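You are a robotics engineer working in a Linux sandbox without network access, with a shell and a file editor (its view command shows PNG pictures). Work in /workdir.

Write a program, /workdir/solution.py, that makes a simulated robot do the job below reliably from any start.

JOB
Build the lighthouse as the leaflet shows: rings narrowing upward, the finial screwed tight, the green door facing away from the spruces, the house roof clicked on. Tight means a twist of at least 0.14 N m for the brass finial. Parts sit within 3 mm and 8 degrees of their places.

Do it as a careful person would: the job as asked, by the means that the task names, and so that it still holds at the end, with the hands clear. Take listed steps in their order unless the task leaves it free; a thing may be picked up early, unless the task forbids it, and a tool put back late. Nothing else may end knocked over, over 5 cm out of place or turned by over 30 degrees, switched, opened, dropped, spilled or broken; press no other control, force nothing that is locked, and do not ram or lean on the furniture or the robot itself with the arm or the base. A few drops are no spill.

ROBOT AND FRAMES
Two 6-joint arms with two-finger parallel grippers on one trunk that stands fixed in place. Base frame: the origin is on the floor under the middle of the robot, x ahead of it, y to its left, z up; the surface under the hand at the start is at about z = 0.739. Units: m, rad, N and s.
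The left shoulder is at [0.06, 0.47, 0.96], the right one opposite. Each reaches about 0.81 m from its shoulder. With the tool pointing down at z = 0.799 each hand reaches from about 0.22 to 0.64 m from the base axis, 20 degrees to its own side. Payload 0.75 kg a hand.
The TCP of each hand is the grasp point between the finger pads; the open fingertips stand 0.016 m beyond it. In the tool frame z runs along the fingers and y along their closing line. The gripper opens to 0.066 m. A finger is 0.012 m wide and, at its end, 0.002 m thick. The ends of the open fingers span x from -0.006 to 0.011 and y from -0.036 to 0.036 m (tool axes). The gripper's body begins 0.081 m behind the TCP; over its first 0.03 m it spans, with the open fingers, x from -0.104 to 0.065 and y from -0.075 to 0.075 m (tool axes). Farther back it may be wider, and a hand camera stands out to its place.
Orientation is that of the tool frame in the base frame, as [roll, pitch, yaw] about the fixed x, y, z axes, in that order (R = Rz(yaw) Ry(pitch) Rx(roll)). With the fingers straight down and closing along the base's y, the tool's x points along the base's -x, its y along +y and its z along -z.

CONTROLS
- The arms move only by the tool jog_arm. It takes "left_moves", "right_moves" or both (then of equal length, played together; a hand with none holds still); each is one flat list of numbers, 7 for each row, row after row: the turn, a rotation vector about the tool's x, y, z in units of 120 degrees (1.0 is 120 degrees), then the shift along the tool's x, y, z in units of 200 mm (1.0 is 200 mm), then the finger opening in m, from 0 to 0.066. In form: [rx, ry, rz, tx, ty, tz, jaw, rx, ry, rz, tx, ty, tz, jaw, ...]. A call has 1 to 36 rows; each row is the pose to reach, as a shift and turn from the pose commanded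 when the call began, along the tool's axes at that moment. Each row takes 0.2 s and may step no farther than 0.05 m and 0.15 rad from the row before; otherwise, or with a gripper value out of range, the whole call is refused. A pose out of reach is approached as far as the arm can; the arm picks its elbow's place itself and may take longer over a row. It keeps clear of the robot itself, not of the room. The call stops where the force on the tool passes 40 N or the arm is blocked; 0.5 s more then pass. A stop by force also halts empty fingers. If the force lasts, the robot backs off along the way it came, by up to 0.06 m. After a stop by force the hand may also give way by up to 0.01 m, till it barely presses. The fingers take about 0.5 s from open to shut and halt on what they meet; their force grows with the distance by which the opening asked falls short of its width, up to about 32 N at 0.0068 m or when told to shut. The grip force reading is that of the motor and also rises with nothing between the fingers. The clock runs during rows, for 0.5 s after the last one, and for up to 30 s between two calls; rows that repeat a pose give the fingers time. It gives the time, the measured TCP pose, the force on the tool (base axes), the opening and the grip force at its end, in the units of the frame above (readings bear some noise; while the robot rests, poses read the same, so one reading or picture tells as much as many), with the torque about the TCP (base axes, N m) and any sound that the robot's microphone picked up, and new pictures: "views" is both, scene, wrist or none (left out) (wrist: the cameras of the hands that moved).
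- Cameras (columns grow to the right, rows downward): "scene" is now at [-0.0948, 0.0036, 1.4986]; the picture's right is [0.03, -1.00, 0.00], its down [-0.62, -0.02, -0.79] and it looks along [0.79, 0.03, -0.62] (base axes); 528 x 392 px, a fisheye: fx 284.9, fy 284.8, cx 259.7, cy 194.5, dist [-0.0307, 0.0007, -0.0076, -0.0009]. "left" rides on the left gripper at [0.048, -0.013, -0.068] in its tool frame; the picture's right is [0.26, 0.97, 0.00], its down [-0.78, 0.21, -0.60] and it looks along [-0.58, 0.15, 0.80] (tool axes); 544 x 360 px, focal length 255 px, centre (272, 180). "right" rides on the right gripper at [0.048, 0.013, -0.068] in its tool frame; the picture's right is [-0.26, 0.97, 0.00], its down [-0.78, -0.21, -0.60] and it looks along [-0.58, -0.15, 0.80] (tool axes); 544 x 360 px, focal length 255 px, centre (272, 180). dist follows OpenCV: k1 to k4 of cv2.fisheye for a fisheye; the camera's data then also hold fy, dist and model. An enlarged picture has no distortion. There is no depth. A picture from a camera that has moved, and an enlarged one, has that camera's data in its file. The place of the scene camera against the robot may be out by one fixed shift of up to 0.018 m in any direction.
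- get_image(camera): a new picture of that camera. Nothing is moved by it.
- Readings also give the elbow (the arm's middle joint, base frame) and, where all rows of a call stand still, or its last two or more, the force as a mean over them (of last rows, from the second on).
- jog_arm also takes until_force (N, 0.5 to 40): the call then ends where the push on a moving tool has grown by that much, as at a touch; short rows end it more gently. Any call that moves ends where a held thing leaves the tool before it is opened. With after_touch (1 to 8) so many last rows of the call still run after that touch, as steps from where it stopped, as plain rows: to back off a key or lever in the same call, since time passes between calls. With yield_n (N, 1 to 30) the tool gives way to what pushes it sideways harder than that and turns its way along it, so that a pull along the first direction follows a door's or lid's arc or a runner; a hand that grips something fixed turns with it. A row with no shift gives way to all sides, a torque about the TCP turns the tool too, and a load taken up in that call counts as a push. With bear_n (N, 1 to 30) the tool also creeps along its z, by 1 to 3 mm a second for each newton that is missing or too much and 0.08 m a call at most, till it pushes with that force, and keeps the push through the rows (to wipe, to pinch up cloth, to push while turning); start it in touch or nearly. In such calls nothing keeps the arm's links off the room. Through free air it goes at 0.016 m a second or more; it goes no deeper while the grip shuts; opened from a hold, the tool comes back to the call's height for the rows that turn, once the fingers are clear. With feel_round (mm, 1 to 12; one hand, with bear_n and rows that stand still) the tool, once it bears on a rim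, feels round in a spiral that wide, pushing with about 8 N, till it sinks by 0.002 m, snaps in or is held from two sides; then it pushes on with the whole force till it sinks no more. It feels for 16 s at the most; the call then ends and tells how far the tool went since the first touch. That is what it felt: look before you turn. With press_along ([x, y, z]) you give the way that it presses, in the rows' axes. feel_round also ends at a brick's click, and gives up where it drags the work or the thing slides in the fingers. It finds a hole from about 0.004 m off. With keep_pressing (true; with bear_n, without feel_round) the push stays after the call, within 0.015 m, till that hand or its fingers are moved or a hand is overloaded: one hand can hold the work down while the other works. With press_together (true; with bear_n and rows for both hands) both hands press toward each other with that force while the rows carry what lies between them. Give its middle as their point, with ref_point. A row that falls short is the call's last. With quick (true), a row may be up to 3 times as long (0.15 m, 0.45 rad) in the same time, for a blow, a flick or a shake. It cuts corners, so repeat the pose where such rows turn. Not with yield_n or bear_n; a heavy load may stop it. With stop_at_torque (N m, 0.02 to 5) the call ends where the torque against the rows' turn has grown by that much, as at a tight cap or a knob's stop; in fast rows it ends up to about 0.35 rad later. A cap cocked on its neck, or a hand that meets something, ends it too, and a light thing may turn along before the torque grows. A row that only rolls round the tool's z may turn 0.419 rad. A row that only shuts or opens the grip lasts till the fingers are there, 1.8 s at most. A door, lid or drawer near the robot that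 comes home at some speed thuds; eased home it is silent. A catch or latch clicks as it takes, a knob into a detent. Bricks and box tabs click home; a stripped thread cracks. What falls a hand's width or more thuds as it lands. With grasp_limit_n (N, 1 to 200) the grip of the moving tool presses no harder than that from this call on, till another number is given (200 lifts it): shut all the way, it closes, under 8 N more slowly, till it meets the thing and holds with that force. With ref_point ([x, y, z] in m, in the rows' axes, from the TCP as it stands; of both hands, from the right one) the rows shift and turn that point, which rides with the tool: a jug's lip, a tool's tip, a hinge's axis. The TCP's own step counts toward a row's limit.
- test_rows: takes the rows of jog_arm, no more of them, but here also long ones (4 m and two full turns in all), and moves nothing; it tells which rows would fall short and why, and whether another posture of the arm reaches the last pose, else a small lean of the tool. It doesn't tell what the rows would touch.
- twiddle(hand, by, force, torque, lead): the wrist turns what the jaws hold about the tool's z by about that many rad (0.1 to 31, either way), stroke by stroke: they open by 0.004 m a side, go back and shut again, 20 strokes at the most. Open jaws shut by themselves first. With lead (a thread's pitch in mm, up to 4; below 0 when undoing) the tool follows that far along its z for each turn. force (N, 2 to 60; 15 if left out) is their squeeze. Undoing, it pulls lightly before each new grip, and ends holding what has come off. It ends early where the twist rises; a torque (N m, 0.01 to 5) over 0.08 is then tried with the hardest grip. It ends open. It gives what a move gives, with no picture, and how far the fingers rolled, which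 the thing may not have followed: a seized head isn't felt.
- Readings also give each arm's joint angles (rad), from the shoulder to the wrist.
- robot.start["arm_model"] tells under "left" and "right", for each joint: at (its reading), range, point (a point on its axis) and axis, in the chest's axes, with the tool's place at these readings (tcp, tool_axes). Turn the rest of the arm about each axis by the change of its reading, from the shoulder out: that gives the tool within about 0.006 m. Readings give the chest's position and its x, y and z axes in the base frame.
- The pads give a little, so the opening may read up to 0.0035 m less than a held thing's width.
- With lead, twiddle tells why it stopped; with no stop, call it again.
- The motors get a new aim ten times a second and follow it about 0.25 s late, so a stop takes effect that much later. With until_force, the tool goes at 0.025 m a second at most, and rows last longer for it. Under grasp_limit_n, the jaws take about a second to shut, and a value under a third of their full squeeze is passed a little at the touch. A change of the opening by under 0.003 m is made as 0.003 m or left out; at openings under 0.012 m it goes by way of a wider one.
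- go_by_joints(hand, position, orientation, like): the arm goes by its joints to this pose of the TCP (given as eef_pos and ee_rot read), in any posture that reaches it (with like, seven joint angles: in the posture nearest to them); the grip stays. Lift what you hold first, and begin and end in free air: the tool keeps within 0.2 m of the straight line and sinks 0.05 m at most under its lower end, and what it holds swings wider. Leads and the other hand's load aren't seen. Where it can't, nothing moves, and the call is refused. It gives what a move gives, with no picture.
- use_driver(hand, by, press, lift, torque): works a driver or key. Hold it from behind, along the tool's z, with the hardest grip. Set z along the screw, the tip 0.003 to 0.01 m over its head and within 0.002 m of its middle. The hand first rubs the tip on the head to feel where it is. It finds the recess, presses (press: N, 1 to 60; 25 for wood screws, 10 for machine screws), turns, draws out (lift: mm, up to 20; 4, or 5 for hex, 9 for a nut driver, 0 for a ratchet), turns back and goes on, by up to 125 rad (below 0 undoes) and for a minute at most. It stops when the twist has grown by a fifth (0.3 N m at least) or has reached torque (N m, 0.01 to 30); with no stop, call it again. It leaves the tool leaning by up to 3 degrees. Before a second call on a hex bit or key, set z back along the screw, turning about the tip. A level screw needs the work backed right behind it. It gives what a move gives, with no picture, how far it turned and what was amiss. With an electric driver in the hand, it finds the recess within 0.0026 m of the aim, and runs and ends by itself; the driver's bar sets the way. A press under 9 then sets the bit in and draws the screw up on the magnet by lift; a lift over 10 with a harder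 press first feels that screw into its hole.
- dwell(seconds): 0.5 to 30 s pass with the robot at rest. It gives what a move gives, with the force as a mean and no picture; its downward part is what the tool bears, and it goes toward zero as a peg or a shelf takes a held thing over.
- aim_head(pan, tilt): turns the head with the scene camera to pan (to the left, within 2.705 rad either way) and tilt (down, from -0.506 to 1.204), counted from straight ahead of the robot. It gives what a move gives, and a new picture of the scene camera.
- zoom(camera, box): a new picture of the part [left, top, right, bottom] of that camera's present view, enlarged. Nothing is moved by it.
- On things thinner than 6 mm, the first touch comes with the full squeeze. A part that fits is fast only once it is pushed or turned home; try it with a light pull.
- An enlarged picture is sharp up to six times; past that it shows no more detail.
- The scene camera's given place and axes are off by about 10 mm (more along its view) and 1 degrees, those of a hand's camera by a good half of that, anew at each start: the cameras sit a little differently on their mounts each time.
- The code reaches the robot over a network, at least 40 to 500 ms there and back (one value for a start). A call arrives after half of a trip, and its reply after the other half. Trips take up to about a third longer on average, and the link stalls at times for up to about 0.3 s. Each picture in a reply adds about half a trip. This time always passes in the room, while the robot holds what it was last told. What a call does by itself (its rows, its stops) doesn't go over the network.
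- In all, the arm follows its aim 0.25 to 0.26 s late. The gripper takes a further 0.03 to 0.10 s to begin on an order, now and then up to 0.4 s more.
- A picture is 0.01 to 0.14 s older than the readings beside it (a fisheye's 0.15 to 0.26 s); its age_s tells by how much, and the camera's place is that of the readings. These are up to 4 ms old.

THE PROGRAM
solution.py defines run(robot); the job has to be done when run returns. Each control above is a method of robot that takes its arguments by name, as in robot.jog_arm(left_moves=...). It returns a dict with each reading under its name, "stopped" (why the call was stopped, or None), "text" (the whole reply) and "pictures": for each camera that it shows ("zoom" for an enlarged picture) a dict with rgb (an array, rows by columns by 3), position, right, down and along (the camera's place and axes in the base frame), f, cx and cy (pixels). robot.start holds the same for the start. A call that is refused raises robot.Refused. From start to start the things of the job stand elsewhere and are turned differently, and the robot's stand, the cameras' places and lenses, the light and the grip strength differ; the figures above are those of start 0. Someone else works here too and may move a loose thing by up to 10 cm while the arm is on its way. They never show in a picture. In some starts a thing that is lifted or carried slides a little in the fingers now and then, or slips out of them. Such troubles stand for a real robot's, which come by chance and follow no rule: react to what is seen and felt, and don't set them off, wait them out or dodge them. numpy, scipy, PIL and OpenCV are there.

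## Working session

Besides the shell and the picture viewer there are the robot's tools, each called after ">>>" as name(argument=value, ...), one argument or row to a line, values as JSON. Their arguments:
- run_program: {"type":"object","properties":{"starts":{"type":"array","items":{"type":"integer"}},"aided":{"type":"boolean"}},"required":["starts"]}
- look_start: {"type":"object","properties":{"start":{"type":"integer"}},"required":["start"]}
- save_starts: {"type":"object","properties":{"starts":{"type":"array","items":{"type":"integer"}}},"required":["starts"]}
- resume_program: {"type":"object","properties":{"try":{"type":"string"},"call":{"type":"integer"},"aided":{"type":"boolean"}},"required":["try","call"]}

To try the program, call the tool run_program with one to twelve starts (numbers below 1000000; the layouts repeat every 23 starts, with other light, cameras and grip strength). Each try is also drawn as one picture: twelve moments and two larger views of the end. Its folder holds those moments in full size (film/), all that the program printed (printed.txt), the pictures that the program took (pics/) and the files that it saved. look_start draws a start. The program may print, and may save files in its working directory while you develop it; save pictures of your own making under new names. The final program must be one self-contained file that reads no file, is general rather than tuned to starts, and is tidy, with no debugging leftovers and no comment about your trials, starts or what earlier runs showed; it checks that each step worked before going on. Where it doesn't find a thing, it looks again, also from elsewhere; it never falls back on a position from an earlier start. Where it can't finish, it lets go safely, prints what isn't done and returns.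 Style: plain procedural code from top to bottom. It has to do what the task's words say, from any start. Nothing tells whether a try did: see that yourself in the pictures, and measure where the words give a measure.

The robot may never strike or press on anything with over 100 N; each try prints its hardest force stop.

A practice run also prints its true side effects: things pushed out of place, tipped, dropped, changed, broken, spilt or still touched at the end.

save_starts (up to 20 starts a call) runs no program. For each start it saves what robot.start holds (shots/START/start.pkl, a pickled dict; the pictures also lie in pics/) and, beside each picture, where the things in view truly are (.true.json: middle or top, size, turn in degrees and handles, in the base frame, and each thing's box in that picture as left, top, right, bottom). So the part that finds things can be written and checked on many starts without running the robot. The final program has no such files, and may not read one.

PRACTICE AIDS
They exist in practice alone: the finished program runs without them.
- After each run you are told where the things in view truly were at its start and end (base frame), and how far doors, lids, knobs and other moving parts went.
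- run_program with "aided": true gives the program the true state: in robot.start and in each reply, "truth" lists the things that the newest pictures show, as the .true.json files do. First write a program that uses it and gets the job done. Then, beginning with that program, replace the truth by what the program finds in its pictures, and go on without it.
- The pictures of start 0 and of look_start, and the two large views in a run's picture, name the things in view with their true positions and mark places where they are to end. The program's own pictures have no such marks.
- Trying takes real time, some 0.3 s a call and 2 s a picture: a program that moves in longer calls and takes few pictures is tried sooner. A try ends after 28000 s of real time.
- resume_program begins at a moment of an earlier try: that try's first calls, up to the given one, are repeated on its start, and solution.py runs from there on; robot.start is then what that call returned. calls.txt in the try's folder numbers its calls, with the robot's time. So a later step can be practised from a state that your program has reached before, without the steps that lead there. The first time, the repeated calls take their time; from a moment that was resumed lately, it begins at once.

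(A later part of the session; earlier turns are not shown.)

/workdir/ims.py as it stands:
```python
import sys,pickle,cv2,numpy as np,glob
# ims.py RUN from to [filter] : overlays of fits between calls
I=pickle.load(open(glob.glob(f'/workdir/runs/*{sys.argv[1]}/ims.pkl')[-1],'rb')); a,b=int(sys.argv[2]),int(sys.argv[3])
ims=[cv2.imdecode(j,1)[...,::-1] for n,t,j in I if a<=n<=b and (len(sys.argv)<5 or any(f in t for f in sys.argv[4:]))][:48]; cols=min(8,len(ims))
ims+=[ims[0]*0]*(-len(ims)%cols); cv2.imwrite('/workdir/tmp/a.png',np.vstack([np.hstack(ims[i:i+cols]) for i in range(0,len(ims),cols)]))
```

>>> run_program(
  starts=[1,3,7,10],
  aided=true,
)

```text
start 1: the program ran to its end; ended at 937 s after 420 calls; force stops 0; side effects: lh finial is still touched; picture: runs/016_start1/film.png
truly, at the start (base frame, m): granite ledge middle [0.47, -0.033, 0.844], turned -170.0 degrees; tower plinth middle [0.463, 0.292, 0.759], turned 22.0 degrees; large red ring middle [0.561, 0.297, 0.763], turned 175.0 degrees; large white ring middle [0.4, 0.394, 0.763], turned 41.0 degrees; medium red ring middle [0.613, 0.159, 0.755], turned 167.0 degrees; medium white ring middle [0.379, 0.287, 0.756], turned -101.0 degrees; small red ring middle [0.567, 0.428, 0.755], turned 16.0 degrees; small white ring middle [0.501, 0.182, 0.763], turned -150.0 degrees; railed gallery middle [0.51, 0.372, 0.763], turned -87.0 degrees; amber lens middle [0.368, -0.304, 0.747], turned 19.0 degrees; lantern window middle [0.376, -0.356, 0.749], turned -31.0 degrees; lantern dome middle [0.632, 0.264, 0.763], turned -148.0 degrees; keeper house middle [0.556, -0.192, 0.77], turned -79.0 degrees; brick chimney middle [0.399, -0.404, 0.752], turned -21.0 degrees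; oil shed middle [0.678, -0.26, 0.754], turned -21.0 degrees; toy spruce middle [0.63, -0.159, 0.771], turned -32.0 degrees
truly, at the end (base frame, m): granite ledge middle [0.405, 0.041, 0.844], turned -140.0 degrees; tower plinth middle [0.463, 0.292, 0.759], turned 22.0 degrees; large red ring middle [0.561, 0.297, 0.763], turned 175.0 degrees; large white ring middle [0.4, 0.394, 0.763], turned 41.0 degrees; medium red ring middle [0.613, 0.159, 0.755], turned 167.0 degrees; medium white ring middle [0.379, 0.287, 0.756], turned -101.0 degrees; small red ring middle [0.567, 0.428, 0.755], turned 16.0 degrees; small white ring middle [0.501, 0.182, 0.763], turned -150.0 degrees; railed gallery middle [0.51, 0.372, 0.763], turned -87.0 degrees; amber lens middle [0.368, -0.304, 0.747], turned 19.0 degrees; lantern dome middle [0.632, 0.264, 0.763], turned -148.0 degrees; keeper house middle [0.556, -0.192, 0.77], turned -79.0 degrees; oil shed middle [0.678, -0.26, 0.754], turned -21.0 degrees; toy spruce middle [0.63, -0.159, 0.771], turned -32.0 degrees; toy spruce middle [0.469, -0.173, 0.771], turned -41.0 degrees; toy spruce middle [0.628, -0.331, 0.777], turned -87.0 degrees
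421 calls 823s; 119 ledge moved 179.5; 144 ledge moved 27.4; 245 finial: stopped in row 17 (left hand): the held thing left the tool; t; 254 ledge moved 15.5; 256 finial: it is not on the stud; 371 finial: stopped in row 17 (left hand): the held thing left the tool; t; 380 ledge moved 16.5; 395 finial: stopped in row 17 (left hand): the held thing left the tool; t; 404 ledge moved 16.9; 93, in send
    reply = note(w, w.robot.jog_arm(**{arm.hand + '_moves': np.ravel(rows).tolist()}, **options))
                    ~~~~~~~~~~~~~~~^^^^^^^^^^^^^^^^^^^^^^^^^^^^^^^^^^^^^^^^^^^^^^^^^^^^^^^^^^^^^
  File "solution.py", line 2026, in f
    if len(LOG) > CAP[0] or t - T0 > CAP[1] or sum('NOT DONE' in x for x in SHORT) >= CAP[2]: raise SystemError('cap')
                                                                                              ^^^^^^^^^^^^^^^^^^^^^^^^
SystemError: cap

start 3: the program ran to its end; ended at 986 s after 420 calls; force stops 0; side effects: none; picture: runs/016_start3/film.png
truly, at the start (base frame, m): granite ledge middle [0.499, 0.005, 0.852], turned -91.0 degrees; tower plinth middle [0.419, 0.213, 0.763], turned 71.0 degrees; large red ring middle [0.54, 0.294, 0.767], turned -88.0 degrees; large white ring middle [0.442, 0.384, 0.767], turned -180.0 degrees; medium red ring middle [0.604, 0.216, 0.767], turned 113.0 degrees; medium white ring middle [0.453, 0.291, 0.767], turned -88.0 degrees; small red ring middle [0.657, 0.392, 0.767], turned -57.0 degrees; small white ring middle [0.499, 0.203, 0.767], turned -128.0 degrees; railed gallery middle [0.538, 0.378, 0.767], turned -88.0 degrees; amber lens middle [0.402, -0.365, 0.751], turned -10.0 degrees; lantern window middle [0.398, -0.305, 0.753], turned -82.0 degrees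; lantern dome middle [0.631, 0.324, 0.767], turned 90.0 degrees; keeper house middle [0.585, -0.176, 0.775], turned 38.0 degrees; brick chimney middle [0.395, -0.401, 0.756], turned 85.0 degrees; oil shed middle [0.678, -0.448, 0.754], turned -76.0 degrees; toy spruce middle [0.418, -0.176, 0.776], turned 145.0 degrees
truly, at the end (base frame, m): granite ledge middle [0.365, -0.016, 0.852], turned 10.0 degrees; tower plinth middle [0.421, 0.217, 0.763], turned 70.0 degrees; large red ring middle [0.543, 0.297, 0.767], turned -89.0 degrees; large white ring middle [0.445, 0.388, 0.767], turned 180.0 degrees; medium red ring middle [0.605, 0.219, 0.767], turned 112.0 degrees; medium white ring middle [0.455, 0.295, 0.767], turned -89.0 degrees; small white ring middle [0.5, 0.206, 0.767], turned -129.0 degrees; railed gallery middle [0.541, 0.381, 0.767], turned -89.0 degrees; amber lens middle [0.402, -0.365, 0.751], turned -10.0 degrees; lantern window middle [0.398, -0.305, 0.753], turned -82.0 degrees; keeper house middle [0.585, -0.176, 0.775], turned 38.0 degrees; oil shed middle [0.678, -0.448, 0.754], turned -76.0 degrees; toy spruce middle [0.418, -0.176, 0.776], turned 145.0 degrees; toy spruce middle [0.658, -0.257, 0.782], turned -88.0 degrees; toy spruce middle [0.66, -0.317, 0.782], turned -88.0 degrees; brass finial middle [0.283, 0.001, 0.967], turned -105.0 degrees
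solution.py:2074: RuntimeWarning: invalid value encountered in arccos
  h, k, A = leg_of(part, a, choice); B = leg_of(part, b, choice)[2]; d += f' g{k // 528}.{k % 6}{h[0]}{np.arccos(-A[2, 2]) / DEG * np.sign(A[2, 0]):.0f}>{np.arccos(-B[2, 2]) / DEG * np.sign(B[2, 0]):.0f}' + ('R' if b.seat is None else f'G{(b.T - goal_of(w, part))[2, 3] / MM:.0f}' if b.seat is part else 'H')
421 calls 862s; e tool; ; 361 ledge moved 26.0; 368 finial: stopped in row 19 (right hand): the held thing left the tool; ; 378 ledge moved 7.6; 387 finial: stopped in row 17 (right hand): the held thing left the tool; ; 397 ledge moved 20.0; 405 finial: stopped in row 15 (left hand): the held thing left the tool; t; 415 ledge moved 6.4; 420 finial: stopped in row 15 (left hand): the held thing left the tool; t;   File "solution.py", line 1992, in mount
    recover(w, part)
    ~~~~~~~^^^^^^^^^
  File "solution.py", line 1963, in recover
    note(w, w.robot.dwell(seconds=0.5))
            ~~~~~~~~~~~~~^^^^^^^^^^^^^
  File "solution.py", line 2026, in f
    if len(LOG) > CAP[0] or t - T0 > CAP[1] or sum('NOT DONE' in x for x in SHORT) >= CAP[2]: raise SystemError('cap')
                                                                                              ^^^^^^^^^^^^^^^^^^^^^^^^
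SystemError: cap

start 7: the program ran to its end; ended at 909 s after 396 calls; force stops 0; side effects: none; picture: runs/016_start7/film.png
truly, at the start (base frame, m): granite ledge middle [0.493, -0.015, 0.846], turned -86.0 degrees; tower plinth middle [0.437, 0.174, 0.762], turned 111.0 degrees; large red ring middle [0.484, 0.274, 0.766], turned 10.0 degrees; large white ring middle [0.423, 0.381, 0.766], turned 162.0 degrees; medium red ring middle [0.629, 0.154, 0.761], turned -9.0 degrees; medium white ring middle [0.379, 0.261, 0.749], turned 102.0 degrees; small red ring middle [0.63, 0.389, 0.766], turned 153.0 degrees; small white ring middle [0.534, 0.163, 0.766], turned 142.0 degrees; railed gallery middle [0.501, 0.367, 0.765], turned 96.0 degrees; amber lens middle [0.462, -0.334, 0.767], turned 153.0 degrees; lantern window middle [0.437, -0.283, 0.769], turned 37.0 degrees; lantern dome middle [0.572, 0.297, 0.765], turned -33.0 degrees; keeper house middle [0.532, -0.216, 0.773], turned 76.0 degrees; brick chimney middle [0.383, -0.282, 0.755], turned 180.0 degrees; oil shed middle [0.639, -0.391, 0.773], turned -30.0 degrees; toy spruce middle [0.652, -0.16, 0.774], turned 90.0 degrees
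truly, at the end (base frame, m): granite ledge middle [0.351, -0.008, 0.846], turned 14.0 degrees; tower plinth middle [0.451, 0.213, 0.762], turned 111.0 degrees; large red ring middle [0.493, 0.297, 0.766], turned 6.0 degrees; large white ring middle [0.44, 0.409, 0.766], turned 158.0 degrees; medium red ring middle [0.628, 0.158, 0.758], turned -11.0 degrees; medium white ring middle [0.379, 0.261, 0.749], turned 102.0 degrees; small red ring middle [0.647, 0.4, 0.766], turned 148.0 degrees; small white ring middle [0.533, 0.167, 0.757], turned 141.0 degrees; railed gallery middle [0.517, 0.389, 0.765], turned 91.0 degrees; amber lens middle [0.462, -0.334, 0.767], turned 153.0 degrees; lantern window middle [0.437, -0.283, 0.769], turned 37.0 degrees; lantern dome middle [0.582, 0.313, 0.765], turned -38.0 degrees; keeper house middle [0.532, -0.216, 0.773], turned 76.0 degrees; oil shed middle [0.639, -0.391, 0.773], turned -30.0 degrees; toy spruce middle [0.652, -0.16, 0.774], turned 90.0 degrees; toy spruce middle [0.635, -0.275, 0.779], turned -89.0 degrees
397 calls 777s; 109 ledge moved 167.0; 146 ledge moved 249.3; 255 finial: stopped in row 10 (right hand): the held thing left the tool; ; 265 ledge moved 21.3; 271 finial: it is not where it was; 298 finial: stopped in row 3 (right hand): the held thing left the tool; t; 308 ledge moved 3.1; 317 finial: stopped in row 17 (right hand): the held thing left the tool; ; 327 ledge moved 22.3; 334 finial: stopped in row 18 (right hand): the held thing left the tool; ; 344 ledge moved 18.4; 350 finial: stopped in row 17 (left hand): the held thing left the tool; t; 360 ledge moved 10.3; 369 finial: stopped in row 20 (right hand): the held thing left the tool; ; 379 ledge moved 25.5; 386 finial: stopped in row 18 (left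 hand): the held thing left the tool; t; 396 ledge moved 17.9; 396 NOT DONE finial

start 10: the program ran to its end; ended at 772 s after 420 calls; force stops 0; side effects: lh finial is still touched; picture: runs/016_start10/film.png
truly, at the start (base frame, m): granite ledge middle [0.572, 0.049, 0.842], turned 90.0 degrees; tower plinth middle [0.396, 0.229, 0.749], turned 112.0 degrees; large red ring middle [0.522, 0.373, 0.762], turned -88.0 degrees; large white ring middle [0.408, 0.517, 0.745], turned 162.0 degrees; medium red ring middle [0.63, 0.351, 0.762], turned 177.0 degrees; medium white ring middle [0.4, 0.376, 0.762], turned -71.0 degrees; small red ring middle [0.626, 0.488, 0.762], turned 165.0 degrees; small white ring middle [0.524, 0.293, 0.762], turned -88.0 degrees; railed gallery middle [0.519, 0.452, 0.761], turned -88.0 degrees; amber lens middle [0.446, -0.298, 0.763], turned -179.0 degrees; lantern window middle [0.443, -0.196, 0.765], turned -88.0 degrees; lantern dome middle [0.531, 0.233, 0.744], turned -173.0 degrees; keeper house middle [0.451, -0.125, 0.769], turned 175.0 degrees; brick chimney middle [0.377, -0.134, 0.751], turned -168.0 degrees; oil shed middle [0.567, -0.367, 0.749], turned -76.0 degrees; toy spruce middle [0.631, -0.124, 0.775], turned -88.0 degrees
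truly, at the end (base frame, m): granite ledge middle [0.368, 0.045, 0.842], turned 74.0 degrees; tower plinth middle [0.393, 0.232, 0.75], turned 108.0 degrees; large red ring middle [0.522, 0.373, 0.762], turned -88.0 degrees; large white ring middle [0.408, 0.517, 0.745], turned 162.0 degrees; medium red ring middle [0.63, 0.351, 0.762], turned 177.0 degrees; medium white ring middle [0.4, 0.376, 0.762], turned -71.0 degrees; small red ring middle [0.626, 0.488, 0.762], turned 165.0 degrees; small white ring middle [0.524, 0.293, 0.762], turned -88.0 degrees; railed gallery middle [0.519, 0.452, 0.761], turned -88.0 degrees; amber lens middle [0.446, -0.298, 0.763], turned -179.0 degrees; lantern window middle [0.443, -0.196, 0.765], turned -88.0 degrees; lantern dome middle [0.531, 0.233, 0.744], turned -173.0 degrees; keeper house middle [0.451, -0.125, 0.769], turned 175.0 degrees; oil shed middle [0.567, -0.367, 0.749], turned -76.0 degrees; toy spruce middle [0.632, -0.181, 0.775], turned -88.0 degrees; toy spruce middle [0.727, -0.249, 0.746], turned 96.0 degrees
solution.py:2074: RuntimeWarning: invalid value encountered in arccos
  h, k, A = leg_of(part, a, choice); B = leg_of(part, b, choice)[2]; d += f' g{k // 528}.{k % 6}{h[0]}{np.arccos(-A[2, 2]) / DEG * np.sign(A[2, 0]):.0f}>{np.arccos(-B[2, 2]) / DEG * np.sign(B[2, 0]):.0f}' + ('R' if b.seat is None else f'G{(b.T - goal_of(w, part))[2, 3] / MM:.0f}' if b.seat is part else 'H')
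421 calls 823s; 112 ledge moved 265.9; 148 ledge moved 69.6; 337 finial: it does not go in; 339 right arm: it cannot be put down as it is held; 340 right arm: it cannot be put down as it is held; 93, in send
    reply = note(w, w.robot.jog_arm(**{arm.hand + '_moves': np.ravel(rows).tolist()}, **options))
                    ~~~~~~~~~~~~~~~^^^^^^^^^^^^^^^^^^^^^^^^^^^^^^^^^^^^^^^^^^^^^^^^^^^^^^^^^^^^^
  File "solution.py", line 2026, in f
    if len(LOG) > CAP[0] or t - T0 > CAP[1] or sum('NOT DONE' in x for x in SHORT) >= CAP[2]: raise SystemError('cap')
                                                                                              ^^^^^^^^^^^^^^^^^^^^^^^^
SystemError: cap
```

```bash
cd /workdir && for s in 1 3 7 10; do echo == $s; grep -E "tow|let go|ledge moved" runs/016_start$s/trace.txt | head -9 | cut -c1-200; done; grep -v found runs/016_start3/trace.txt | sed -n '8,100p' | cut -c1-200
```

```text
== 1
83 tow right [-105.  120.    0.] [ 0.  -0.  40.6] over 2.19>0.46
102 let go [ 12.3 -15.1 -13.6] rot [-0.7  0.6 -1.8] F [10.1  1.8 -1. ] M [-0.04, -0.15, -0.18] roll 0.008 gap 9.2 grip 31.8
119 PRINT ledge moved 179.5
130 towed off by [21.8 -3.9  0. ] [-0.   0.  -4.3] [0.572, 0.685]
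130 tow left [-30.   0.  -0.] [ 0.  -0.   4.4] over 0.69>0.40
138 let go [12.5 10.  -0.5] rot [ 0.3 -0.3  1.7] F [13.2 -0.6 -4.4] M [-0.09, -0.01, -0.13] roll -0.095 gap 7.0 grip 32.5
144 PRINT ledge moved 27.4
155 towed off by [13.4 13.7  0. ] [-0.   0.   1.7] [0.55, 0.686]
187 let go [2.1 1.6 5.2] rot [ 0.7 -0.5 -0. ] F [3.1 1.5 0.7] M [0.04, -0.06, -0.03] roll -0.004 gap 19.0 grip 32.0
== 3
85 tow left [-150.  -15.    0.] [-0.  -0.  48.4] over 1.28>0.02
94 let go [15.8 14.9  0.1] rot [ 0.9 -0.5  2.1] F [ 5.2 12.6  4.1] M [0.06, -0.01, -0.03] roll -0.053 gap 7.4 grip 33.2
111 PRINT ledge moved 167.3
122 towed off by [44.2 14.9 -0. ] [-0.   0.  23.3] [0.535, 0.661]
122 tow right [-120. -120.    0.] [ 0.   0.  48.8] over 0.77>0.02
131 let go [10.5 -0.7 -2.4] rot [ 0.5 -1.1 -1.4] F [12.   8.2 -5.8] M [-0.02, -0.13, 0.01] roll 0.077 gap 6.6 grip 32.7
148 PRINT ledge moved 201.2
159 towed off by [15.4 -3.7 -0. ] [ 0. -0. -1.] [0.577, 0.5]
204 let go [-1.5  0.2 -0.3] rot [-0.  -0.1  0.2] F [3.4 5.6 2.3] M [-0.15, 0.03, 0.01] roll 0.006 gap 20.2 grip 33.1
== 7
84 tow left [-135.   -0.    0.] [-0.   0.  41.8] over 1.14>0.00
92 let go [ 7.3  6.1 -2.7] rot [ 0.3 -0.2  1.1] F [3.7 6.5 0.1] M [-0.16, -0.04, -0.05] roll 0.096 gap 9.2 grip 30.2
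109 PRINT ledge moved 167.0
120 towed off by [61.1 59.5 -0. ] [ 0. -0. 10.] [0.52, 0.703]
120 tow right [-135. -150.   -0.] [ 0.  -0.  59.2] over 0.71>0.01
122 ledge moved 0.8
129 let go [ 7.9 -1.6 -5. ] rot [ 0.  -0.3 -1.5] F [11.7  9.4 -5.3] M [0.0, -0.17, -0.2] roll -0.012 gap 9.2 grip 29.8
146 PRINT ledge moved 249.3
157 towed off by [3.  1.2 0. ] [-0.  0.  5.] [0.559, 0.507]
== 10
86 tow left [-240.   45.    0.] [ -0.    0.  -56.6] over 3.51>0.14
88 ledge moved 1.0
95 let go [  6.9   8.1 -11.5] rot [0.6 0.5 1.3] F [ 8.9 -2.  -9.7] M [-1.05, 0.6, 0.2] roll -0.060 gap 5.5 grip 32.9
112 PRINT ledge moved 265.9
123 towed off by [12.  16.9 -0. ] [ 0. -0. 23.] [0.507, 0.566]
123 tow left [  0. -75.  -0.] [-0.  -0.  17.3] over 0.31>0.08
131 let go [-0.4  6.8 -8.5] rot [ 1.  1. -0.] F [-4.6 12.7 -0.7] M [-0.95, 0.68, 0.07] roll 0.100 gap 5.1 grip 33.4
148 PRINT ledge moved 69.6
159 towed off by [ 4.7 19.8  0. ] [0.  0.  0.2] [0.557, 0.52]
122 tow right [-120. -120.    0.] [ 0.   0.  48.8] over 0.77>0.02
129 grip 0.0 () gap 7.6 off [-0.7  0.8  1.3] F [-1.5 -0.5  0.9]
131 let go [10.5 -0.7 -2.4] rot [ 0.5 -1.1 -1.4] F [12.   8.2 -5.8] M [-0.02, -0.13, 0.01] roll 0.077 gap 6.6 grip 32.7
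133 grip 0.066 () gap 65.6 off [ 0.  -0.1 -0.1] F [-0.1 -0.2 -0.7]
148 PRINT ledge moved 201.2
159 towed off by [15.4 -3.7 -0. ] [ 0. -0. -1.] [0.577, 0.5]
159 ===== finial 337s
159 sits False [ 128.2 -345.2 -197.2] [  0.   -0.  -28.5]
159 plan finial 1.2  g0.5r-0>nanG0
161 inspect [-1.1 -0.7  3. ] [  0.   -0.  -15.8] 0.75 tilt 0
161 plan finial 0.9  g0.1r-0>nanG0
167 grip 0.0 () gap 20.2 off [ 0.2 -0.   0.8] F [-1.   0.1  4.3]
168   on 15.0 [ 452.4 -389.2  788.4] lag -0.8 F [-0.2 -0.1 -3. ]
169   on 25.0 [ 452.8 -389.2  813.5] lag -0.6 F [-0.2  0.3 -2.3]
171 inhand [-0.   0.4 -0.5] [ 0.5 -1.4 -0. ] 0.81
171 seat [ 0.1 -0.2  0. ] [-0.   0.1  0.1] [(64, 0.89), (288, 0.69)]
173 inhand [-0.1 -0.   0.1] [-0.1 -0.2 -0. ] 0.80
173 seat [-0.2 -0.6  0.4] [ 0.2 -0.   0.1] [(88, 0.79), (271, 0.71)]
173 enter q [1.01, 0.53, 0.99, 0.02, 1.61, 0.52] give 0.92
176   appr [-4.4  1.2  5.4] aim [-3.8  2.4] rot [-0.1 -0.3 -0.2] F [3.3 5.9 0.2]
177   on -1.8 [-4.4  0.6  6. ] lag 2.8 F [-0.2 -0.9 -2.5]
178   on -1.8 [-3.8  1.6  5.8] lag 4.4 F [2.9 4.4 1.1]
179   on -1.8 [-3.3  2.2  5.2] lag 5.6 F [-0.1  0.  -0.8]
180 enter q [1.01, 0.55, 0.97, 0.02, 1.64, 0.52] give 0.91
183   appr [ 0.3 -0.2  2.4] aim [0. 0.] rot [-0.  -0.1 -0. ] F [3.8 5.7 0.5]
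184   on -1.8 [ 0.3 -0.5  1.1] lag 0.4 F [4.3 7.  1. ]
185   on -1.8 [-0.  -0.4 -1.6] lag -0.5 F [3.9 6.  1.2]
186   on -1.8 [-0.  -0.4 -1.8] lag 1.1 F [3.4 4.5 2.1]
187   on 0.0 [-0.6 -0.3 -2.3] lag 0.7 F [3.8 5.5 1. ]
188   on -1.8 [-0.7 -0.5 -2.6] lag 2.2 F [0.9 3.6 2. ]
189   on -1.8 [-0.6 -0.4 -2.6] lag 4.1 F [1.1 2.1 6.8]
192   appr [ 0.9  0.9 -0.8] aim [0.4 0.7] rot [-0.3 -0.1 -0.3] F [2.  4.5 0.1]
193   on -1.8 [ 0.6  0.5 -0.8] lag -1.5 F [-0.3 -0.4 -1.5]
194   on -1.8 [ 0.6  0.5 -0.8] lag 0.4 F [0.7 1.4 0.2]
195   on -1.8 [ 0.7  1.2 -1.7] lag 1.3 F [2.8 4.4 5.4]
196   on 0.0 [ 1.   1.1 -1.7] lag 1.3 F [1.7 3.2 1.9]
197   on -1.8 [ 1.2  1.2 -1.7] lag 3.1 F [1.  3.  4.2]
200   appr [ 0.2 -0.6  2.6] aim [-0.4 -0.7] rot [0.2 0.  0.1] F [3.7 6.  1.4]
201   on -1.8 [-0.4  0.2  1. ] lag 0.3 F [4.3 5.4 1.7]
202   on -1.8 [-0.7 -0.3 -2.3] lag -1.2 F [3.1 5.6 0.4]
203   on -1.8 [-1.1 -0.3 -2.6] lag 0.4 F [3.  5.  0.9]
204   on -1.8 [-1.9 -0.5 -5.1] lag -0.3 F [3.4 5.6 2.3]
204 let go [-1.5  0.2 -0.3] rot [-0.  -0.1  0.2] F [3.4 5.6 2.3] M [-0.15, 0.03, 0.01] roll 0.006 gap 20.2 grip 33.1
206 grip 0.04895125198267307 () gap 49.1 off [0.3 0.4 0. ] F [ 0.2  0.4 -0. ]
207 sits True [0. 0. 0.] [   0.   -0. -180.]
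207 saved
207 stroke right lean 0 angle 300 [1.02, 0.52, 1.12, 0.0, 1.5, -2.64]
210 straddle [ 1.2  0.1 12.2] 0.76 in tool [ 0.5  0.6 16.6]
211 grip 0.0 (12,) gap 20.2 off [-0.8 -0.1  3.9] F [-1.  -1.2  0.6]
213   swing 300 [-2.4  2.7  0.2] rot [-0.1  0.1  0.4] F [-1.  -2.7  0.6] M [-0.11, 0.07, 0.04] roll 0.041 gap 19.8 grip 9.7
215 grip 0.036 () gap 35.8 off [-0.  -0.2 -0.1] F [ 0.  -0.4 -0.8]
217   swing -300 [-0.6  0.5 -0.8] rot [-0.3  0.1 -0.2] F [-3.5 -4.6 -0.1] M [0.01, 0.0, -0.03] roll -0.030 gap 35.8 grip 0.1
220 straddle [ 0.6  1.4 10.4] 0.78 in tool [ 0.3  0.4 17.2]
221 grip 0.0 (12,) gap 21.1 off [ 0.  -0.5 -0.1] F [2.8 4.7 0.9]
223   swing 300 [-2.3  2.  -0. ] rot [0.4 0.1 0.4] F [4.3 7.2 0.2] M [0.0, 0.13, 0.06] roll 0.059 gap 21.1 grip 9.9
225 grip 0.036 () gap 36.1 off [ 0.3 -0.1  0.1] F [1.7 2.2 1.8]
227   swing -300 [-1.8  0.7  0.8] rot [ 0.2 -0.  -0.1] F [3.7 5.2 0.4] M [-0.06, 0.03, 0.02] roll 0.020 gap 36.1 grip 0.1
230 straddle [-0.3  3.  10.1] 0.77 in tool [ 0.4  0.7 16.9]
231 grip 0.0 (12,) gap 21.2 off [-0.6 -0.1  0.1] F [-2.7 -3.9 -0.6]
233   swing 300 [-5.8  0.5 -1.6] rot [-0.2  0.6  0.5] F [-1.4  2.6 -3.9] M [0.19, -0.11, 0.02] roll 0.021 gap 19.9 grip 10.2
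235 grip 0.036 () gap 35.9 off [-0.6 -0.5  0.6] F [-0.1 -0.  -0.5]
237   swing -300 [-2.8 -3.   1.5] rot [-0.5  0.5  0.1] F [3.3 6.7 0.9] M [-0.06, 0.04, -0.01] roll -0.011 gap 35.9 grip 0.0
240 straddle [-5.6  2.3  9.3] 0.80 in tool [-0.8 -0.1 17.5]
241 grip 0.0 (12,) gap 20.6 off [ 2.3 -0.5 -0.1] F [-2.5 -4.7 -0.5]
242    ~ jog_arm stopped in row 13 (right hand): the held thing left the tool; the commanded pose is now the measured one
242 PRINT finial: stopped in row 13 (right hand): the held thing left the tool; the commanded pose is now the measured one
244 let go [ 0.2 -0.3  0. ] rot [-0.1 -0.1  0.1] F [ 0.9 -1.8  0.5] M [-0.01, -0.04, 0.02] roll 0.019 gap 0.0 grip 25.1
246 grip 0.052 () gap 52.4 off [-1.2 -0.1 -0.2] F [-0.7 -1.5 -2.2]
252 PRINT ledge moved 8.1
252 sits True [-5.6  2.3  9.3] [  -0.    -0.  -169.8]
252 saved
252 stroke right lean 0 angle 300 [1.03, 0.51, 1.13, 0.0, 1.5, -2.63]
257 straddle [ 1.2  0.3 10.5] 0.77 in tool [ 0.5  0.9 17.3]
258 grip 0.0 (12,) gap 21.0 off [-0.8  0.   0.1] F [2.5 4.5 0.4]
260   swing 300 [-1.8 -0.1  1.2] rot [0.1 0.2 0.1] F [-0.4  0.4  0.2] M [0.08, 0.07, 0.02] roll 0.020 gap 20.6 grip 9.9
262 grip 0.036 () gap 35.8 off [-0.1 -0.  -0.2] F [-1.7 -2.8 -1.4]
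264   swing -300 [-0.9 -0.7  0.4] rot [-0.  -0.1 -0.2] F [ 0.4  1.  -0.4] M [-0.07, 0.02, 0.0] roll 0.000 gap 35.8 grip 0.0
266 straddle [1.1 0.5 8.8] 0.78 in tool [ 0.5  0.8 17.7]
267 grip 0.0 (12,) gap 21.0 off [ 0.2 -0.2 -0.3] F [-2.6 -3.8 -0.8]
269   swing 300 [-2.3  2.5 -0.8] rot [0.2 0.3 0.4] F [-2.8 -2.5 -0.6] M [0.07, 0.02, 0.03] roll 0.030 gap 20.9 grip 9.9
271 grip 0.036 () gap 35.9 off [ 0.   0.  -0.1] F [-0.4 -0.4 -0.8]
273   swing -300 [ 1.8 -0.6 -0.5] rot [-0.4 -0.   0.2] F [-2.4 -3.7 -0.7] M [0.0, -0.02, -0.01] roll -0.010 gap 35.9 grip 0.1
275 straddle [0.5 1.6 7.3] 0.78 in tool [-0.2 -0.8 16.8]
276 grip 0.0 (12,) gap 21.1 off [-0.4 -0.5  0.3] F [2.  3.9 0.3]
278   swing 300 [-2.4  2.3  0.6] rot [0.1 0.2 0.2] F [2.3 7.1 0.1] M [0.01, 0.11, 0.01] roll 0.010 gap 20.8 grip 9.7
280 grip 0.036 () gap 35.8 off [0.1 0.1 0.1] F [0.1 0.4 0.5]
282   swing -300 [0.8 0.8 0.2] rot [-0.  -0.1  0. ] F [-2.6 -2.6 -0.9] M [0.06, -0.08, -0.03] roll -0.030 gap 35.8 grip 0.0
285 straddle [-0.4  3.3  7.4] 0.77 in tool [-0.1  0.3 17.5]
286 grip 0.0 (12,) gap 20.9 off [-1.4 -0.6 -0.1] F [2.6 4.5 0.5]
288   swing 300 [-2.3  1.8  0.5] rot [ 0.5 -0.2  0.4] F [ 2.7  6.9 -0.2] M [0.18, -0.09, 0.06] roll 0.060 gap 20.9 grip 10.1
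290 grip 0.036 () gap 35.9 off [-0.   0.1  0.1] F [ 0.7  1.2 -0.8]
292   swing -300 [-0.9 -1.2  0.3] rot [ 0.1 -0.1 -0. ] F [2.8 6.1 0.7] M [-0.12, 0.03, 0.01] roll 0.012 gap 35.9 grip 0.1
297 straddle [-1.2  4.3  6.5] 0.77 in tool [-0.8  1.1 18. ]
```

View /workdir/runs/016_start7/film.png

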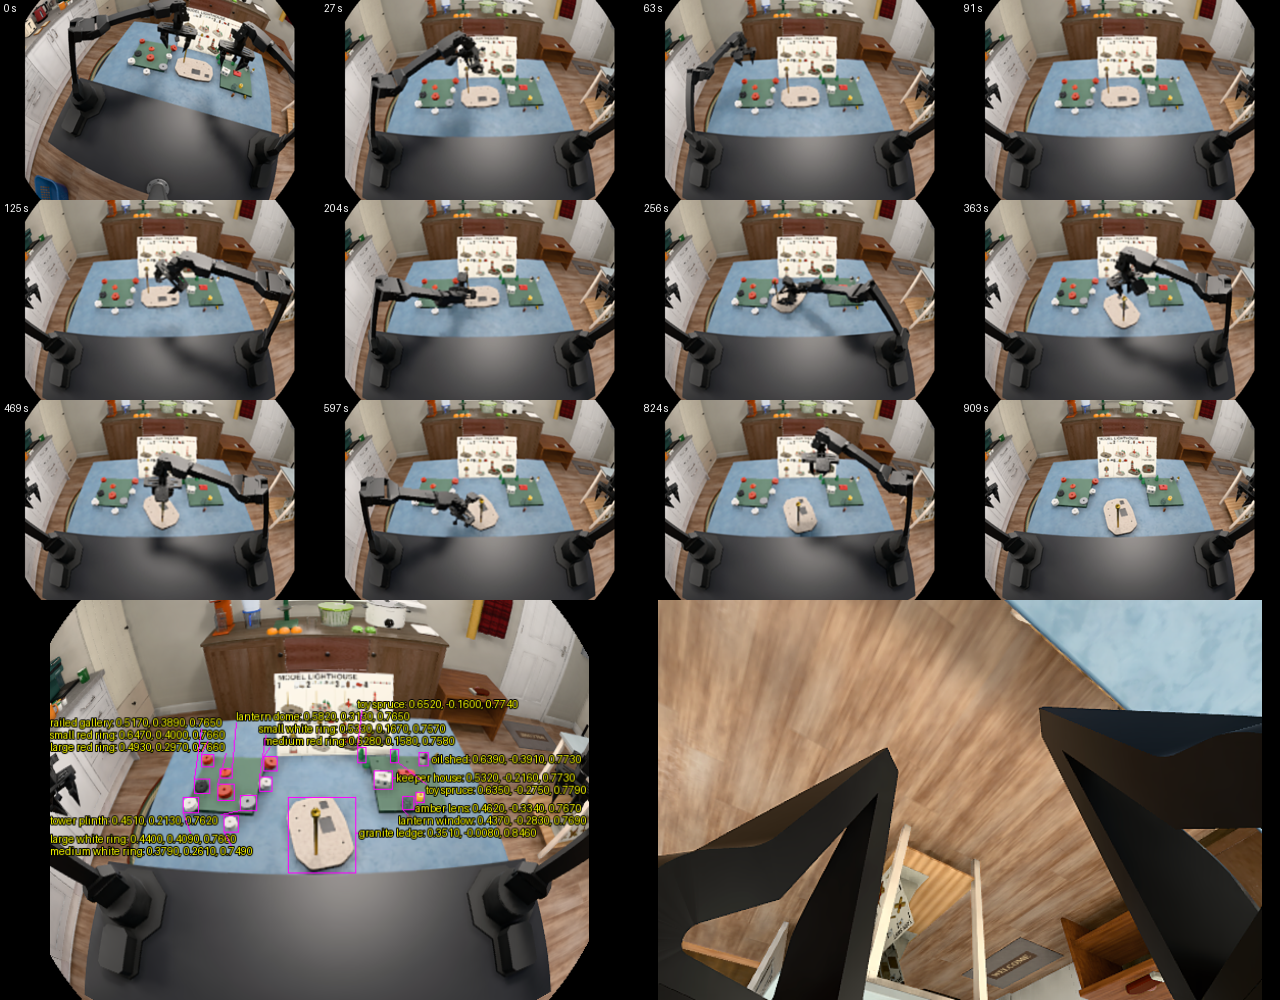

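```bash
cd /workdir && sed -n '/^297 /,$p' runs/016_start3/trace.txt | grep -E "straddle|swing [0-9]|let go|PRINT|stroke|tow" | cut -c1-170 | head -50; for s in 1 7 10; do echo == $s; grep -E "straddle|stroke" runs/016_start$s/trace.txt | cut -c1-100 | head -14; done
```

```text
297 straddle [-1.2  4.3  6.5] 0.77 in tool [-0.8  1.1 18. ]
300   swing 300 [-2.6  5.2  2.3] rot [ 0.9 -0.1  0.6] F [0.5 4.9 0.1] M [0.02, 0.09, 0.03] roll 0.028 gap 19.0 grip 10.0
307 straddle [-2.3  5.7  5.6] 0.80 in tool [ 0.8  0.9 17. ]
310   swing 300 [-2.8  4.7  1.1] rot [0.5 0.1 0.7] F [-0.4  2.2  1.7] M [-0.04, 0.05, 0.04] roll 0.040 gap 20.4 grip 9.9
316 straddle [-3.6  6.9  4.3] 0.80 in tool [-0.8 -0.4 17.3]
318 PRINT finial: stopped in row 15 (right hand): the held thing left the tool; the commanded pose is now the measured one
320 let go [ 0.1 -0.  -0.1] rot [-0.  0.  0.] F [2.1 2.4 3.4] M [-0.09, 0.06, 0.0] roll 0.000 gap 0.0 grip 0.2
328 PRINT ledge moved 29.4
328 stroke right lean 0 angle 300 [1.07, 0.55, 1.07, 0.0, 1.52, -2.59]
333 straddle [1.3 0.  5.1] 0.78 in tool [-0.1 -0.3 18.2]
335 PRINT finial: stopped in row 14 (right hand): the held thing left the tool; the commanded pose is now the measured one
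337 let go [0. 0. 0.] rot [-0. -0.  0.] F [ 1.4 -3.4 -0.8] M [0.02, -0.06, 0.01] roll 0.009 gap 0.0 grip 0.1
345 stroke right lean 0 angle 300 [1.08, 0.55, 1.06, 0.0, 1.53, -2.59]
350 straddle [ 1.2 -0.1  5.5] 0.76 in tool [ 0.2  0.5 16.7]
352 PRINT finial: stopped in row 22 (right hand): the held thing left the tool; the commanded pose is now the measured one
354 let go [0. 0. 0.] rot [-0. -0.  0.] F [-1.1 -2.   2.8] M [0.09, -0.05, 0.06] roll 0.061 gap 0.0 grip 19.2
361 PRINT ledge moved 26.0
361 stroke right lean 0 angle 300 [1.1, 0.6, 0.98, 0.0, 1.56, -2.56]
366 straddle [ 1.4 -0.   5.9] 0.75 in tool [ 0.7 -0.3 16.6]
368 PRINT finial: stopped in row 19 (right hand): the held thing left the tool; the commanded pose is now the measured one
370 let go [ 0.3 -0.2  0.1] rot [-0.1 -0.  -0. ] F [-0.3 -3.   4.1] M [0.14, -0.04, 0.05] roll 0.049 gap 0.0 grip 7.0
378 PRINT ledge moved 7.6
378 stroke right lean 0 angle 300 [1.11, 0.61, 0.96, 0.0, 1.57, -2.55]
385 straddle [1.4 0.3 5.7] 0.75 in tool [ 0.4 -0.4 13.9]
387 PRINT finial: stopped in row 17 (right hand): the held thing left the tool; the commanded pose is now the measured one
389 let go [-0.   0.  -0.1] rot [ 0.  -0.  -0.1] F [-0.1 -1.5  3.3] M [0.0, -0.04, -0.02] roll -0.020 gap 0.0 grip 1.6
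397 PRINT ledge moved 20.0
397 stroke left lean 0 angle 300 [-1.11, 0.57, 1.03, 0.0, 1.54, -2.68]
403 straddle [-0.1 -1.   5.1] 0.80 in tool [ 0.2  0.6 17.6]
405 PRINT finial: stopped in row 15 (left hand): the held thing left the tool; the commanded pose is now the measured one
406 let go [0. 0. 0.] rot [ 0. -0.  0.] F [ 0.7 -2.1  1.1] M [0.08, 0.04, 0.01] roll 0.013 gap 0.0 grip 23.9
415 PRINT ledge moved 6.4
415 stroke left lean 0 angle 300 [-1.12, 0.58, 1.01, 0.0, 1.55, -2.69]
418 straddle [ 0.3 -1.1  4.8] 0.77 in tool [ 0.4  0.3 17.6]
420 PRINT finial: stopped in row 15 (left hand): the held thing left the tool; the commanded pose is now the measured one
== 1
190 stroke left lean 0 angle 300 [-0.76, 0.77, 0.71, 0.0, 1.66, -2.6]
196 straddle [ 0.  -1.2  7.9] 0.73 in tool [ 1.2 -0.1 16.8]
208 straddle [ 1.8 -1.9  6.8] 0.80 in tool [ 0.4  0.5 13.2]
219 straddle [ 5.2 -3.3  6. ] 0.79 in tool [-0.5  0.7 17.7]
231 straddle [ 7.1 -4.4  5.6] 0.82 in tool [-0.4 -0.6 17.4]
243 straddle [ 9.7 -5.7  4.2] 0.82 in tool [-0.9 -0.5 21.7]
254 stroke left lean 15 angle 150 [-0.85, 0.75, 0.77, 0.26, 1.57, -1.37]
274 stroke left lean 15 angle 150 [-0.85, 0.75, 0.77, 0.26, 1.57, -1.37]
280 straddle [-1.3 -0.9  4.3] 0.83 in tool [ 3.   0.4 18.7]
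288 straddle [-1.  -0.7  3.4] 0.83 in tool [ 3.4  0.2 16.6]
294 straddle [-1.  -0.8  3.2] 0.87 in tool [ 2.1 -0.1 17.3]
302 straddle [-1.  -0.8  2.6] 0.88 in tool [ 3.4  1.  16.6]
312 straddle [-0.7 -0.8  2. ] 0.86 in tool [ 2.2 -0.8 16.2]
320 straddle [-0.8 -0.9  1.7] 0.86 in tool [ 3.9 -0.9 17.5]
== 7
189 stroke right lean 0 angle 300 [1.05, 0.55, 1.1, 0.0, 1.49, -2.61]
192 straddle [0.6 1.  7.5] 0.74 in tool [-0.6 -0.6 17.1]
200 straddle [1.2 1.  6.9] 0.77 in tool [-0.   1.  16.5]
210 straddle [-0.1  2.8  6.5] 0.75 in tool [ 0.2 -0.9 17.9]
219 straddle [-0.7  4.   5.6] 0.76 in tool [-0.6  0.  16.6]
230 straddle [-2.7  6.5  5.2] 0.77 in tool [-0.3 -0.  16.2]
242 straddle [-5.8  9.9  4.4] 0.76 in tool [-1.7  1.3 17.5]
253 straddle [-8.4 13.8  4. ] 0.78 in tool [-1.   0.4 17.6]
289 stroke right lean 0 angle 300 [1.08, 0.57, 1.06, 0.0, 1.51, -2.58]
295 straddle [1.1 1.7 3.5] 0.75 in tool [-0.2 -0.2 16.6]
308 stroke right lean 0 angle 300 [1.08, 0.56, 1.08, 0.0, 1.5, -2.58]
315 straddle [0.9 1.5 3.3] 0.75 in tool [ 1.1  0.1 15. ]
327 stroke right lean 0 angle 300 [1.11, 0.6, 1.02, 0.0, 1.53, -2.56]
332 straddle [0.9 1.5 3.6] 0.75 in tool [ 0.3 -0.  16.4]
== 10
393 stroke right lean 0 angle 300 [1.04, 0.61, 1.01, 0.0, 1.52, -2.62]
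399 straddle [ 1.8  1.2 11.5] 0.77 in tool [-0.2  0.5 17.4]
409 straddle [ 1.9  1.5 10.3] 0.76 in tool [-0.9  0.3 17. ]
418 straddle [2.3 1.5 9.4] 0.78 in tool [ 0.2 -0.2 16.5]
```

```bash
cd /workdir && for s in 1 7 10; do echo == $s; sed -n '/enter q/,$p' runs/016_start$s/trace.txt | awk '/let go/{exit} {print}' | head -48| cut -c1-110; done; python3 ims.py 016_start3 160 330 hand seat straddle
```

```text
== 1
173 enter q [0.96, 0.72, 0.88, -0.04, 0.76, 0.05] give 1.90
176   appr [-4.6  3.3  5.6] aim [-3.7  2.6] rot [ 0.1 -0.1  0.2] F [ 3.6  5.5 -0.7]
177   on -3.8 [-4.1  2.7  3.7] lag 2.4 F [1.4 2.8 0.8]
178   on -3.8 [-4.4  3.1  0.1] lag 2.6 F [-0.7 -1.   0.9]
179   on -3.8 [-4.1  3.2 -2.1] lag 4.2 F [0.3 1.4 3.7]
180 enter q [0.96, 0.71, 0.91, -0.02, 0.75, 0.05] give 1.88
183   appr [ 0.5 -0.6  2.6] aim [0. 0.] rot [-0.1  0.1 -0.1] F [-2.2 -3.3  0.9]
184   on -3.7 [1.1 0.6 0.4] lag 1.6 F [ 0.1 -1.1  1.1]
185   on -3.8 [ 0.9  1.5 -1.1] lag 3.9 F [0.4 0.6 2. ]
186   on -3.8 [ 1.5  2.  -1.5] lag 7.3 F [3.3 0.7 5.3]
187   on 0.0 [ 2.1  1.6 -3.6] lag 5.2 F [3.1 1.5 0.7]
== 7
171 enter q [1.48, 0.71, 1.4, -1.38, 1.66, -1.03] give 1.00
174   appr [-5.1 -0.7  4.4] aim [-4.5  0.4] rot [ 0. -0. -0.] F [0.8 1.2 1.3]
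175   on -2.0 [-5.  -0.3  2.5] lag -0.5 F [0.  0.2 0.3]
176   on -2.0 [-4.9 -0.1  2.1] lag 1.1 F [ 0.2 -0.9  2.4]
177   on -2.0 [-4.8  0.2  2.1] lag 3.1 F [-0.7 -1.3  3.4]
178 enter q [1.47, 0.72, 1.38, -1.38, 1.67, -1.05] give 1.00
181   appr [0.1 0.5 3.6] aim [0. 0.] rot [ 0.  -0.   0.1] F [-0.9  0.2  1.2]
182   on -2.0 [ 0.1 -0.6  0.9] lag 0.4 F [ 0.4  1.1 -0.7]
183   on -2.0 [-0.1 -0.3 -0.9] lag 0.6 F [-0.2  1.2  0.5]
184   on -2.0 [-0.2 -0.4 -2. ] lag 1.5 F [ 2.1 -0.1  2. ]
185   on -2.0 [-0.1 -0.3 -2.1] lag 3.4 F [0.2 0.  4.1]
186   on 0.0 [-0.  -1.  -7.2] lag -1.7 F [-1.  -3.3  1.9]
== 10
174 enter q [1.02, 0.59, 0.98, 0.02, 1.55, 1.29] give 0.98
177   appr [-3.7  1.7  4.5] aim [-3.8  2.4] rot [-0.1  0.2 -0.1] F [1.7 3.1 1.7]
178   on -2.0 [-3.5  1.9  4.3] lag 1.2 F [0.8 2.2 9.1]
179 enter q [1.02, 0.6, 0.93, 0.03, 1.59, 1.29] give 0.98
182   appr [-0.4 -0.7  0.7] aim [0. 0.] rot [-0.2  0.2  0. ] F [3.8 5.6 0.7]
183   on -2.0 [0.8 0.1 0. ] lag -0.5 F [1.9 4.3 0. ]
184   on -2.0 [ 1.8 -0.2 -1. ] lag 0.4 F [3.3 5.3 1.6]
185   on -2.0 [ 1.8 -0.2 -1.1] lag 2.3 F [2.1 3.1 2.2]
186   on 0.0 [ 2.4 -0.8 -0.9] lag 2.5 F [1.6 1.3 0.1]
187   on -2.0 [ 2.7 -0.1 -1. ] lag 4.4 F [2.2 3.8 0.7]
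188   on -2.0 [ 2.8 -0.3 -1.1] lag 6.3 F [2.4 3.7 8.7]
191   appr [0.5 0.9 1.5] aim [0.4 0.7] rot [-0.1 -0.1  0. ] F [-2.9 -4.4 -2.2]
192   on -2.0 [0.6 1.  1.3] lag 0.8 F [ 0.1  0.3 -0.4]
193   on 0.0 [-0.7  1.2 -1.2] lag -1.7 F [-1.5 -3.5 -1.8]
194   on -2.0 [-0.8  1.3 -1.4] lag 0.0 F [-0.1  2.4  4.3]
197   appr [-0.4 -0.4 -0.4] aim [-0.4 -0.7] rot [ 0. -0.  0.] F [4.2 5.5 0.6]
198   on -2.0 [-0.8 -0.6 -0.6] lag -1.2 F [-0.3 -0.8 -1.8]
199   on -2.0 [-1.1 -1.3 -0.9] lag 0.5 F [-1.2 -1.7 -0.9]
200   on -2.0 [-1.  -1.4 -1. ] lag 2.4 F [2.1 2.8 6.2]
201   on 0.0 [-0.8 -1.4 -1. ] lag 2.4 F [-0.6 -0.7 -1.2]
202   on -2.0 [-0.4 -0.9 -1. ] lag 4.3 F [-2.5 -3.6  5.7]
204   on 0.2 [ 0.4 -0.3 12.2] lag -0.0 F [-2.3 -5.4 -1.5]
205 inhand [-0.1 -0.   0.2] [-0.  -0.2 -0. ] 0.76
205 seat [0.2 1.2 1.6] [-0. -0. -0.] [(68, 0.78), (266, 0.74)]
207 inhand [-0.1  0.   0.1] [0.  0.4 0. ] 0.75
207 seat [0.4 1.  1.3] [-0.  0. -0.] [(66, 0.76), (262, 0.75)]
207 enter q [1.02, 0.6, 0.95, 0.03, 1.58, 1.29] give 0.98
210   appr [-4.9  3.7  5.7] aim [-3.8  2.4] rot [-0.1 -0.  -0.1] F [ 2.8  4.6 -0.2]
211   on -2.0 [-4.4  3.7  4.2] lag 1.2 F [3.  4.6 1.8]
212   on -2.0 [-4.4  3.7  4.2] lag 3.2 F [0.9 0.  1. ]
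213   on -2.0 [-3.3  3.4  4.4] lag 5.4 F [0.2 0.6 4.7]
214 enter q [1.02, 0.59, 0.95, 0.02, 1.57, 1.29] give 0.98
217   appr [-0.4 -0.2 -1.3] aim [0. 0.] rot [-0.7  0.3 -0. ] F [-2.9 -5.3 -2.5]
218   on -2.0 [-0.  -0.1 -1.4] lag -1.9 F [ 0.8  0.1 10.8]
219   on 0.0 [ 1.5 -0.9 -1.2] lag -1.8 F [ 0.1 -0.8  4.6]
222   appr [1.3 1.2 2.1] aim [0.8 1.3] rot [-0.2 -0.1 -0. ] F [0.9 0.7 1.1]
223   on -2.0 [1.3 1.1 0.5] lag -0.1 F [0.6 0.8 0.9]
224   on -2.0 [ 1.3  0.8 -1.1] lag 0.3 F [ 0.2  0.7 12. ]
225   on 0.0 [ 2.   0.6 -1.1] lag 0.3 F [-2.5 -1.3  6.3]
228   appr [-1.2 -0.7  1.9] aim [-0.8 -1.3] rot [ 0.1  0.  -0. ] F [-0.7  1.   1.4]
229   on -2.0 [-1.2 -1.1  0.6] lag 0.0 F [ 0.6 -0.2  1.9]
230   on -2.0 [-1.3 -1.1 -0.8] lag 0.6 F [0.2 1.3 1.2]
231   on -2.0 [-1.3 -1.  -1. ] lag 2.3 F [ 0.6  0.5 13.1]
232   on 0.0 [-1.2 -0.8 -2.1] lag 1.3 F [0.3 1.2 8.4]
235   appr [0.9 0.7 3.1] aim [0.3 0.4] rot [ 0.1 -0.1 -0.1] F [-0.1 -0.1  1.1]
236   on -2.0 [ 0.6  0.5 -0.5] lag -1.1 F [0.5 0.4 1.3]
237   on -2.0 [ 0.6  0.6 -2.1] lag -0.7 F [1.2 1.  7.7]
238   on 0.0 [ 0.7  0.7 -2.1] lag -0.7 F [-1.1 -0.5  7. ]
```

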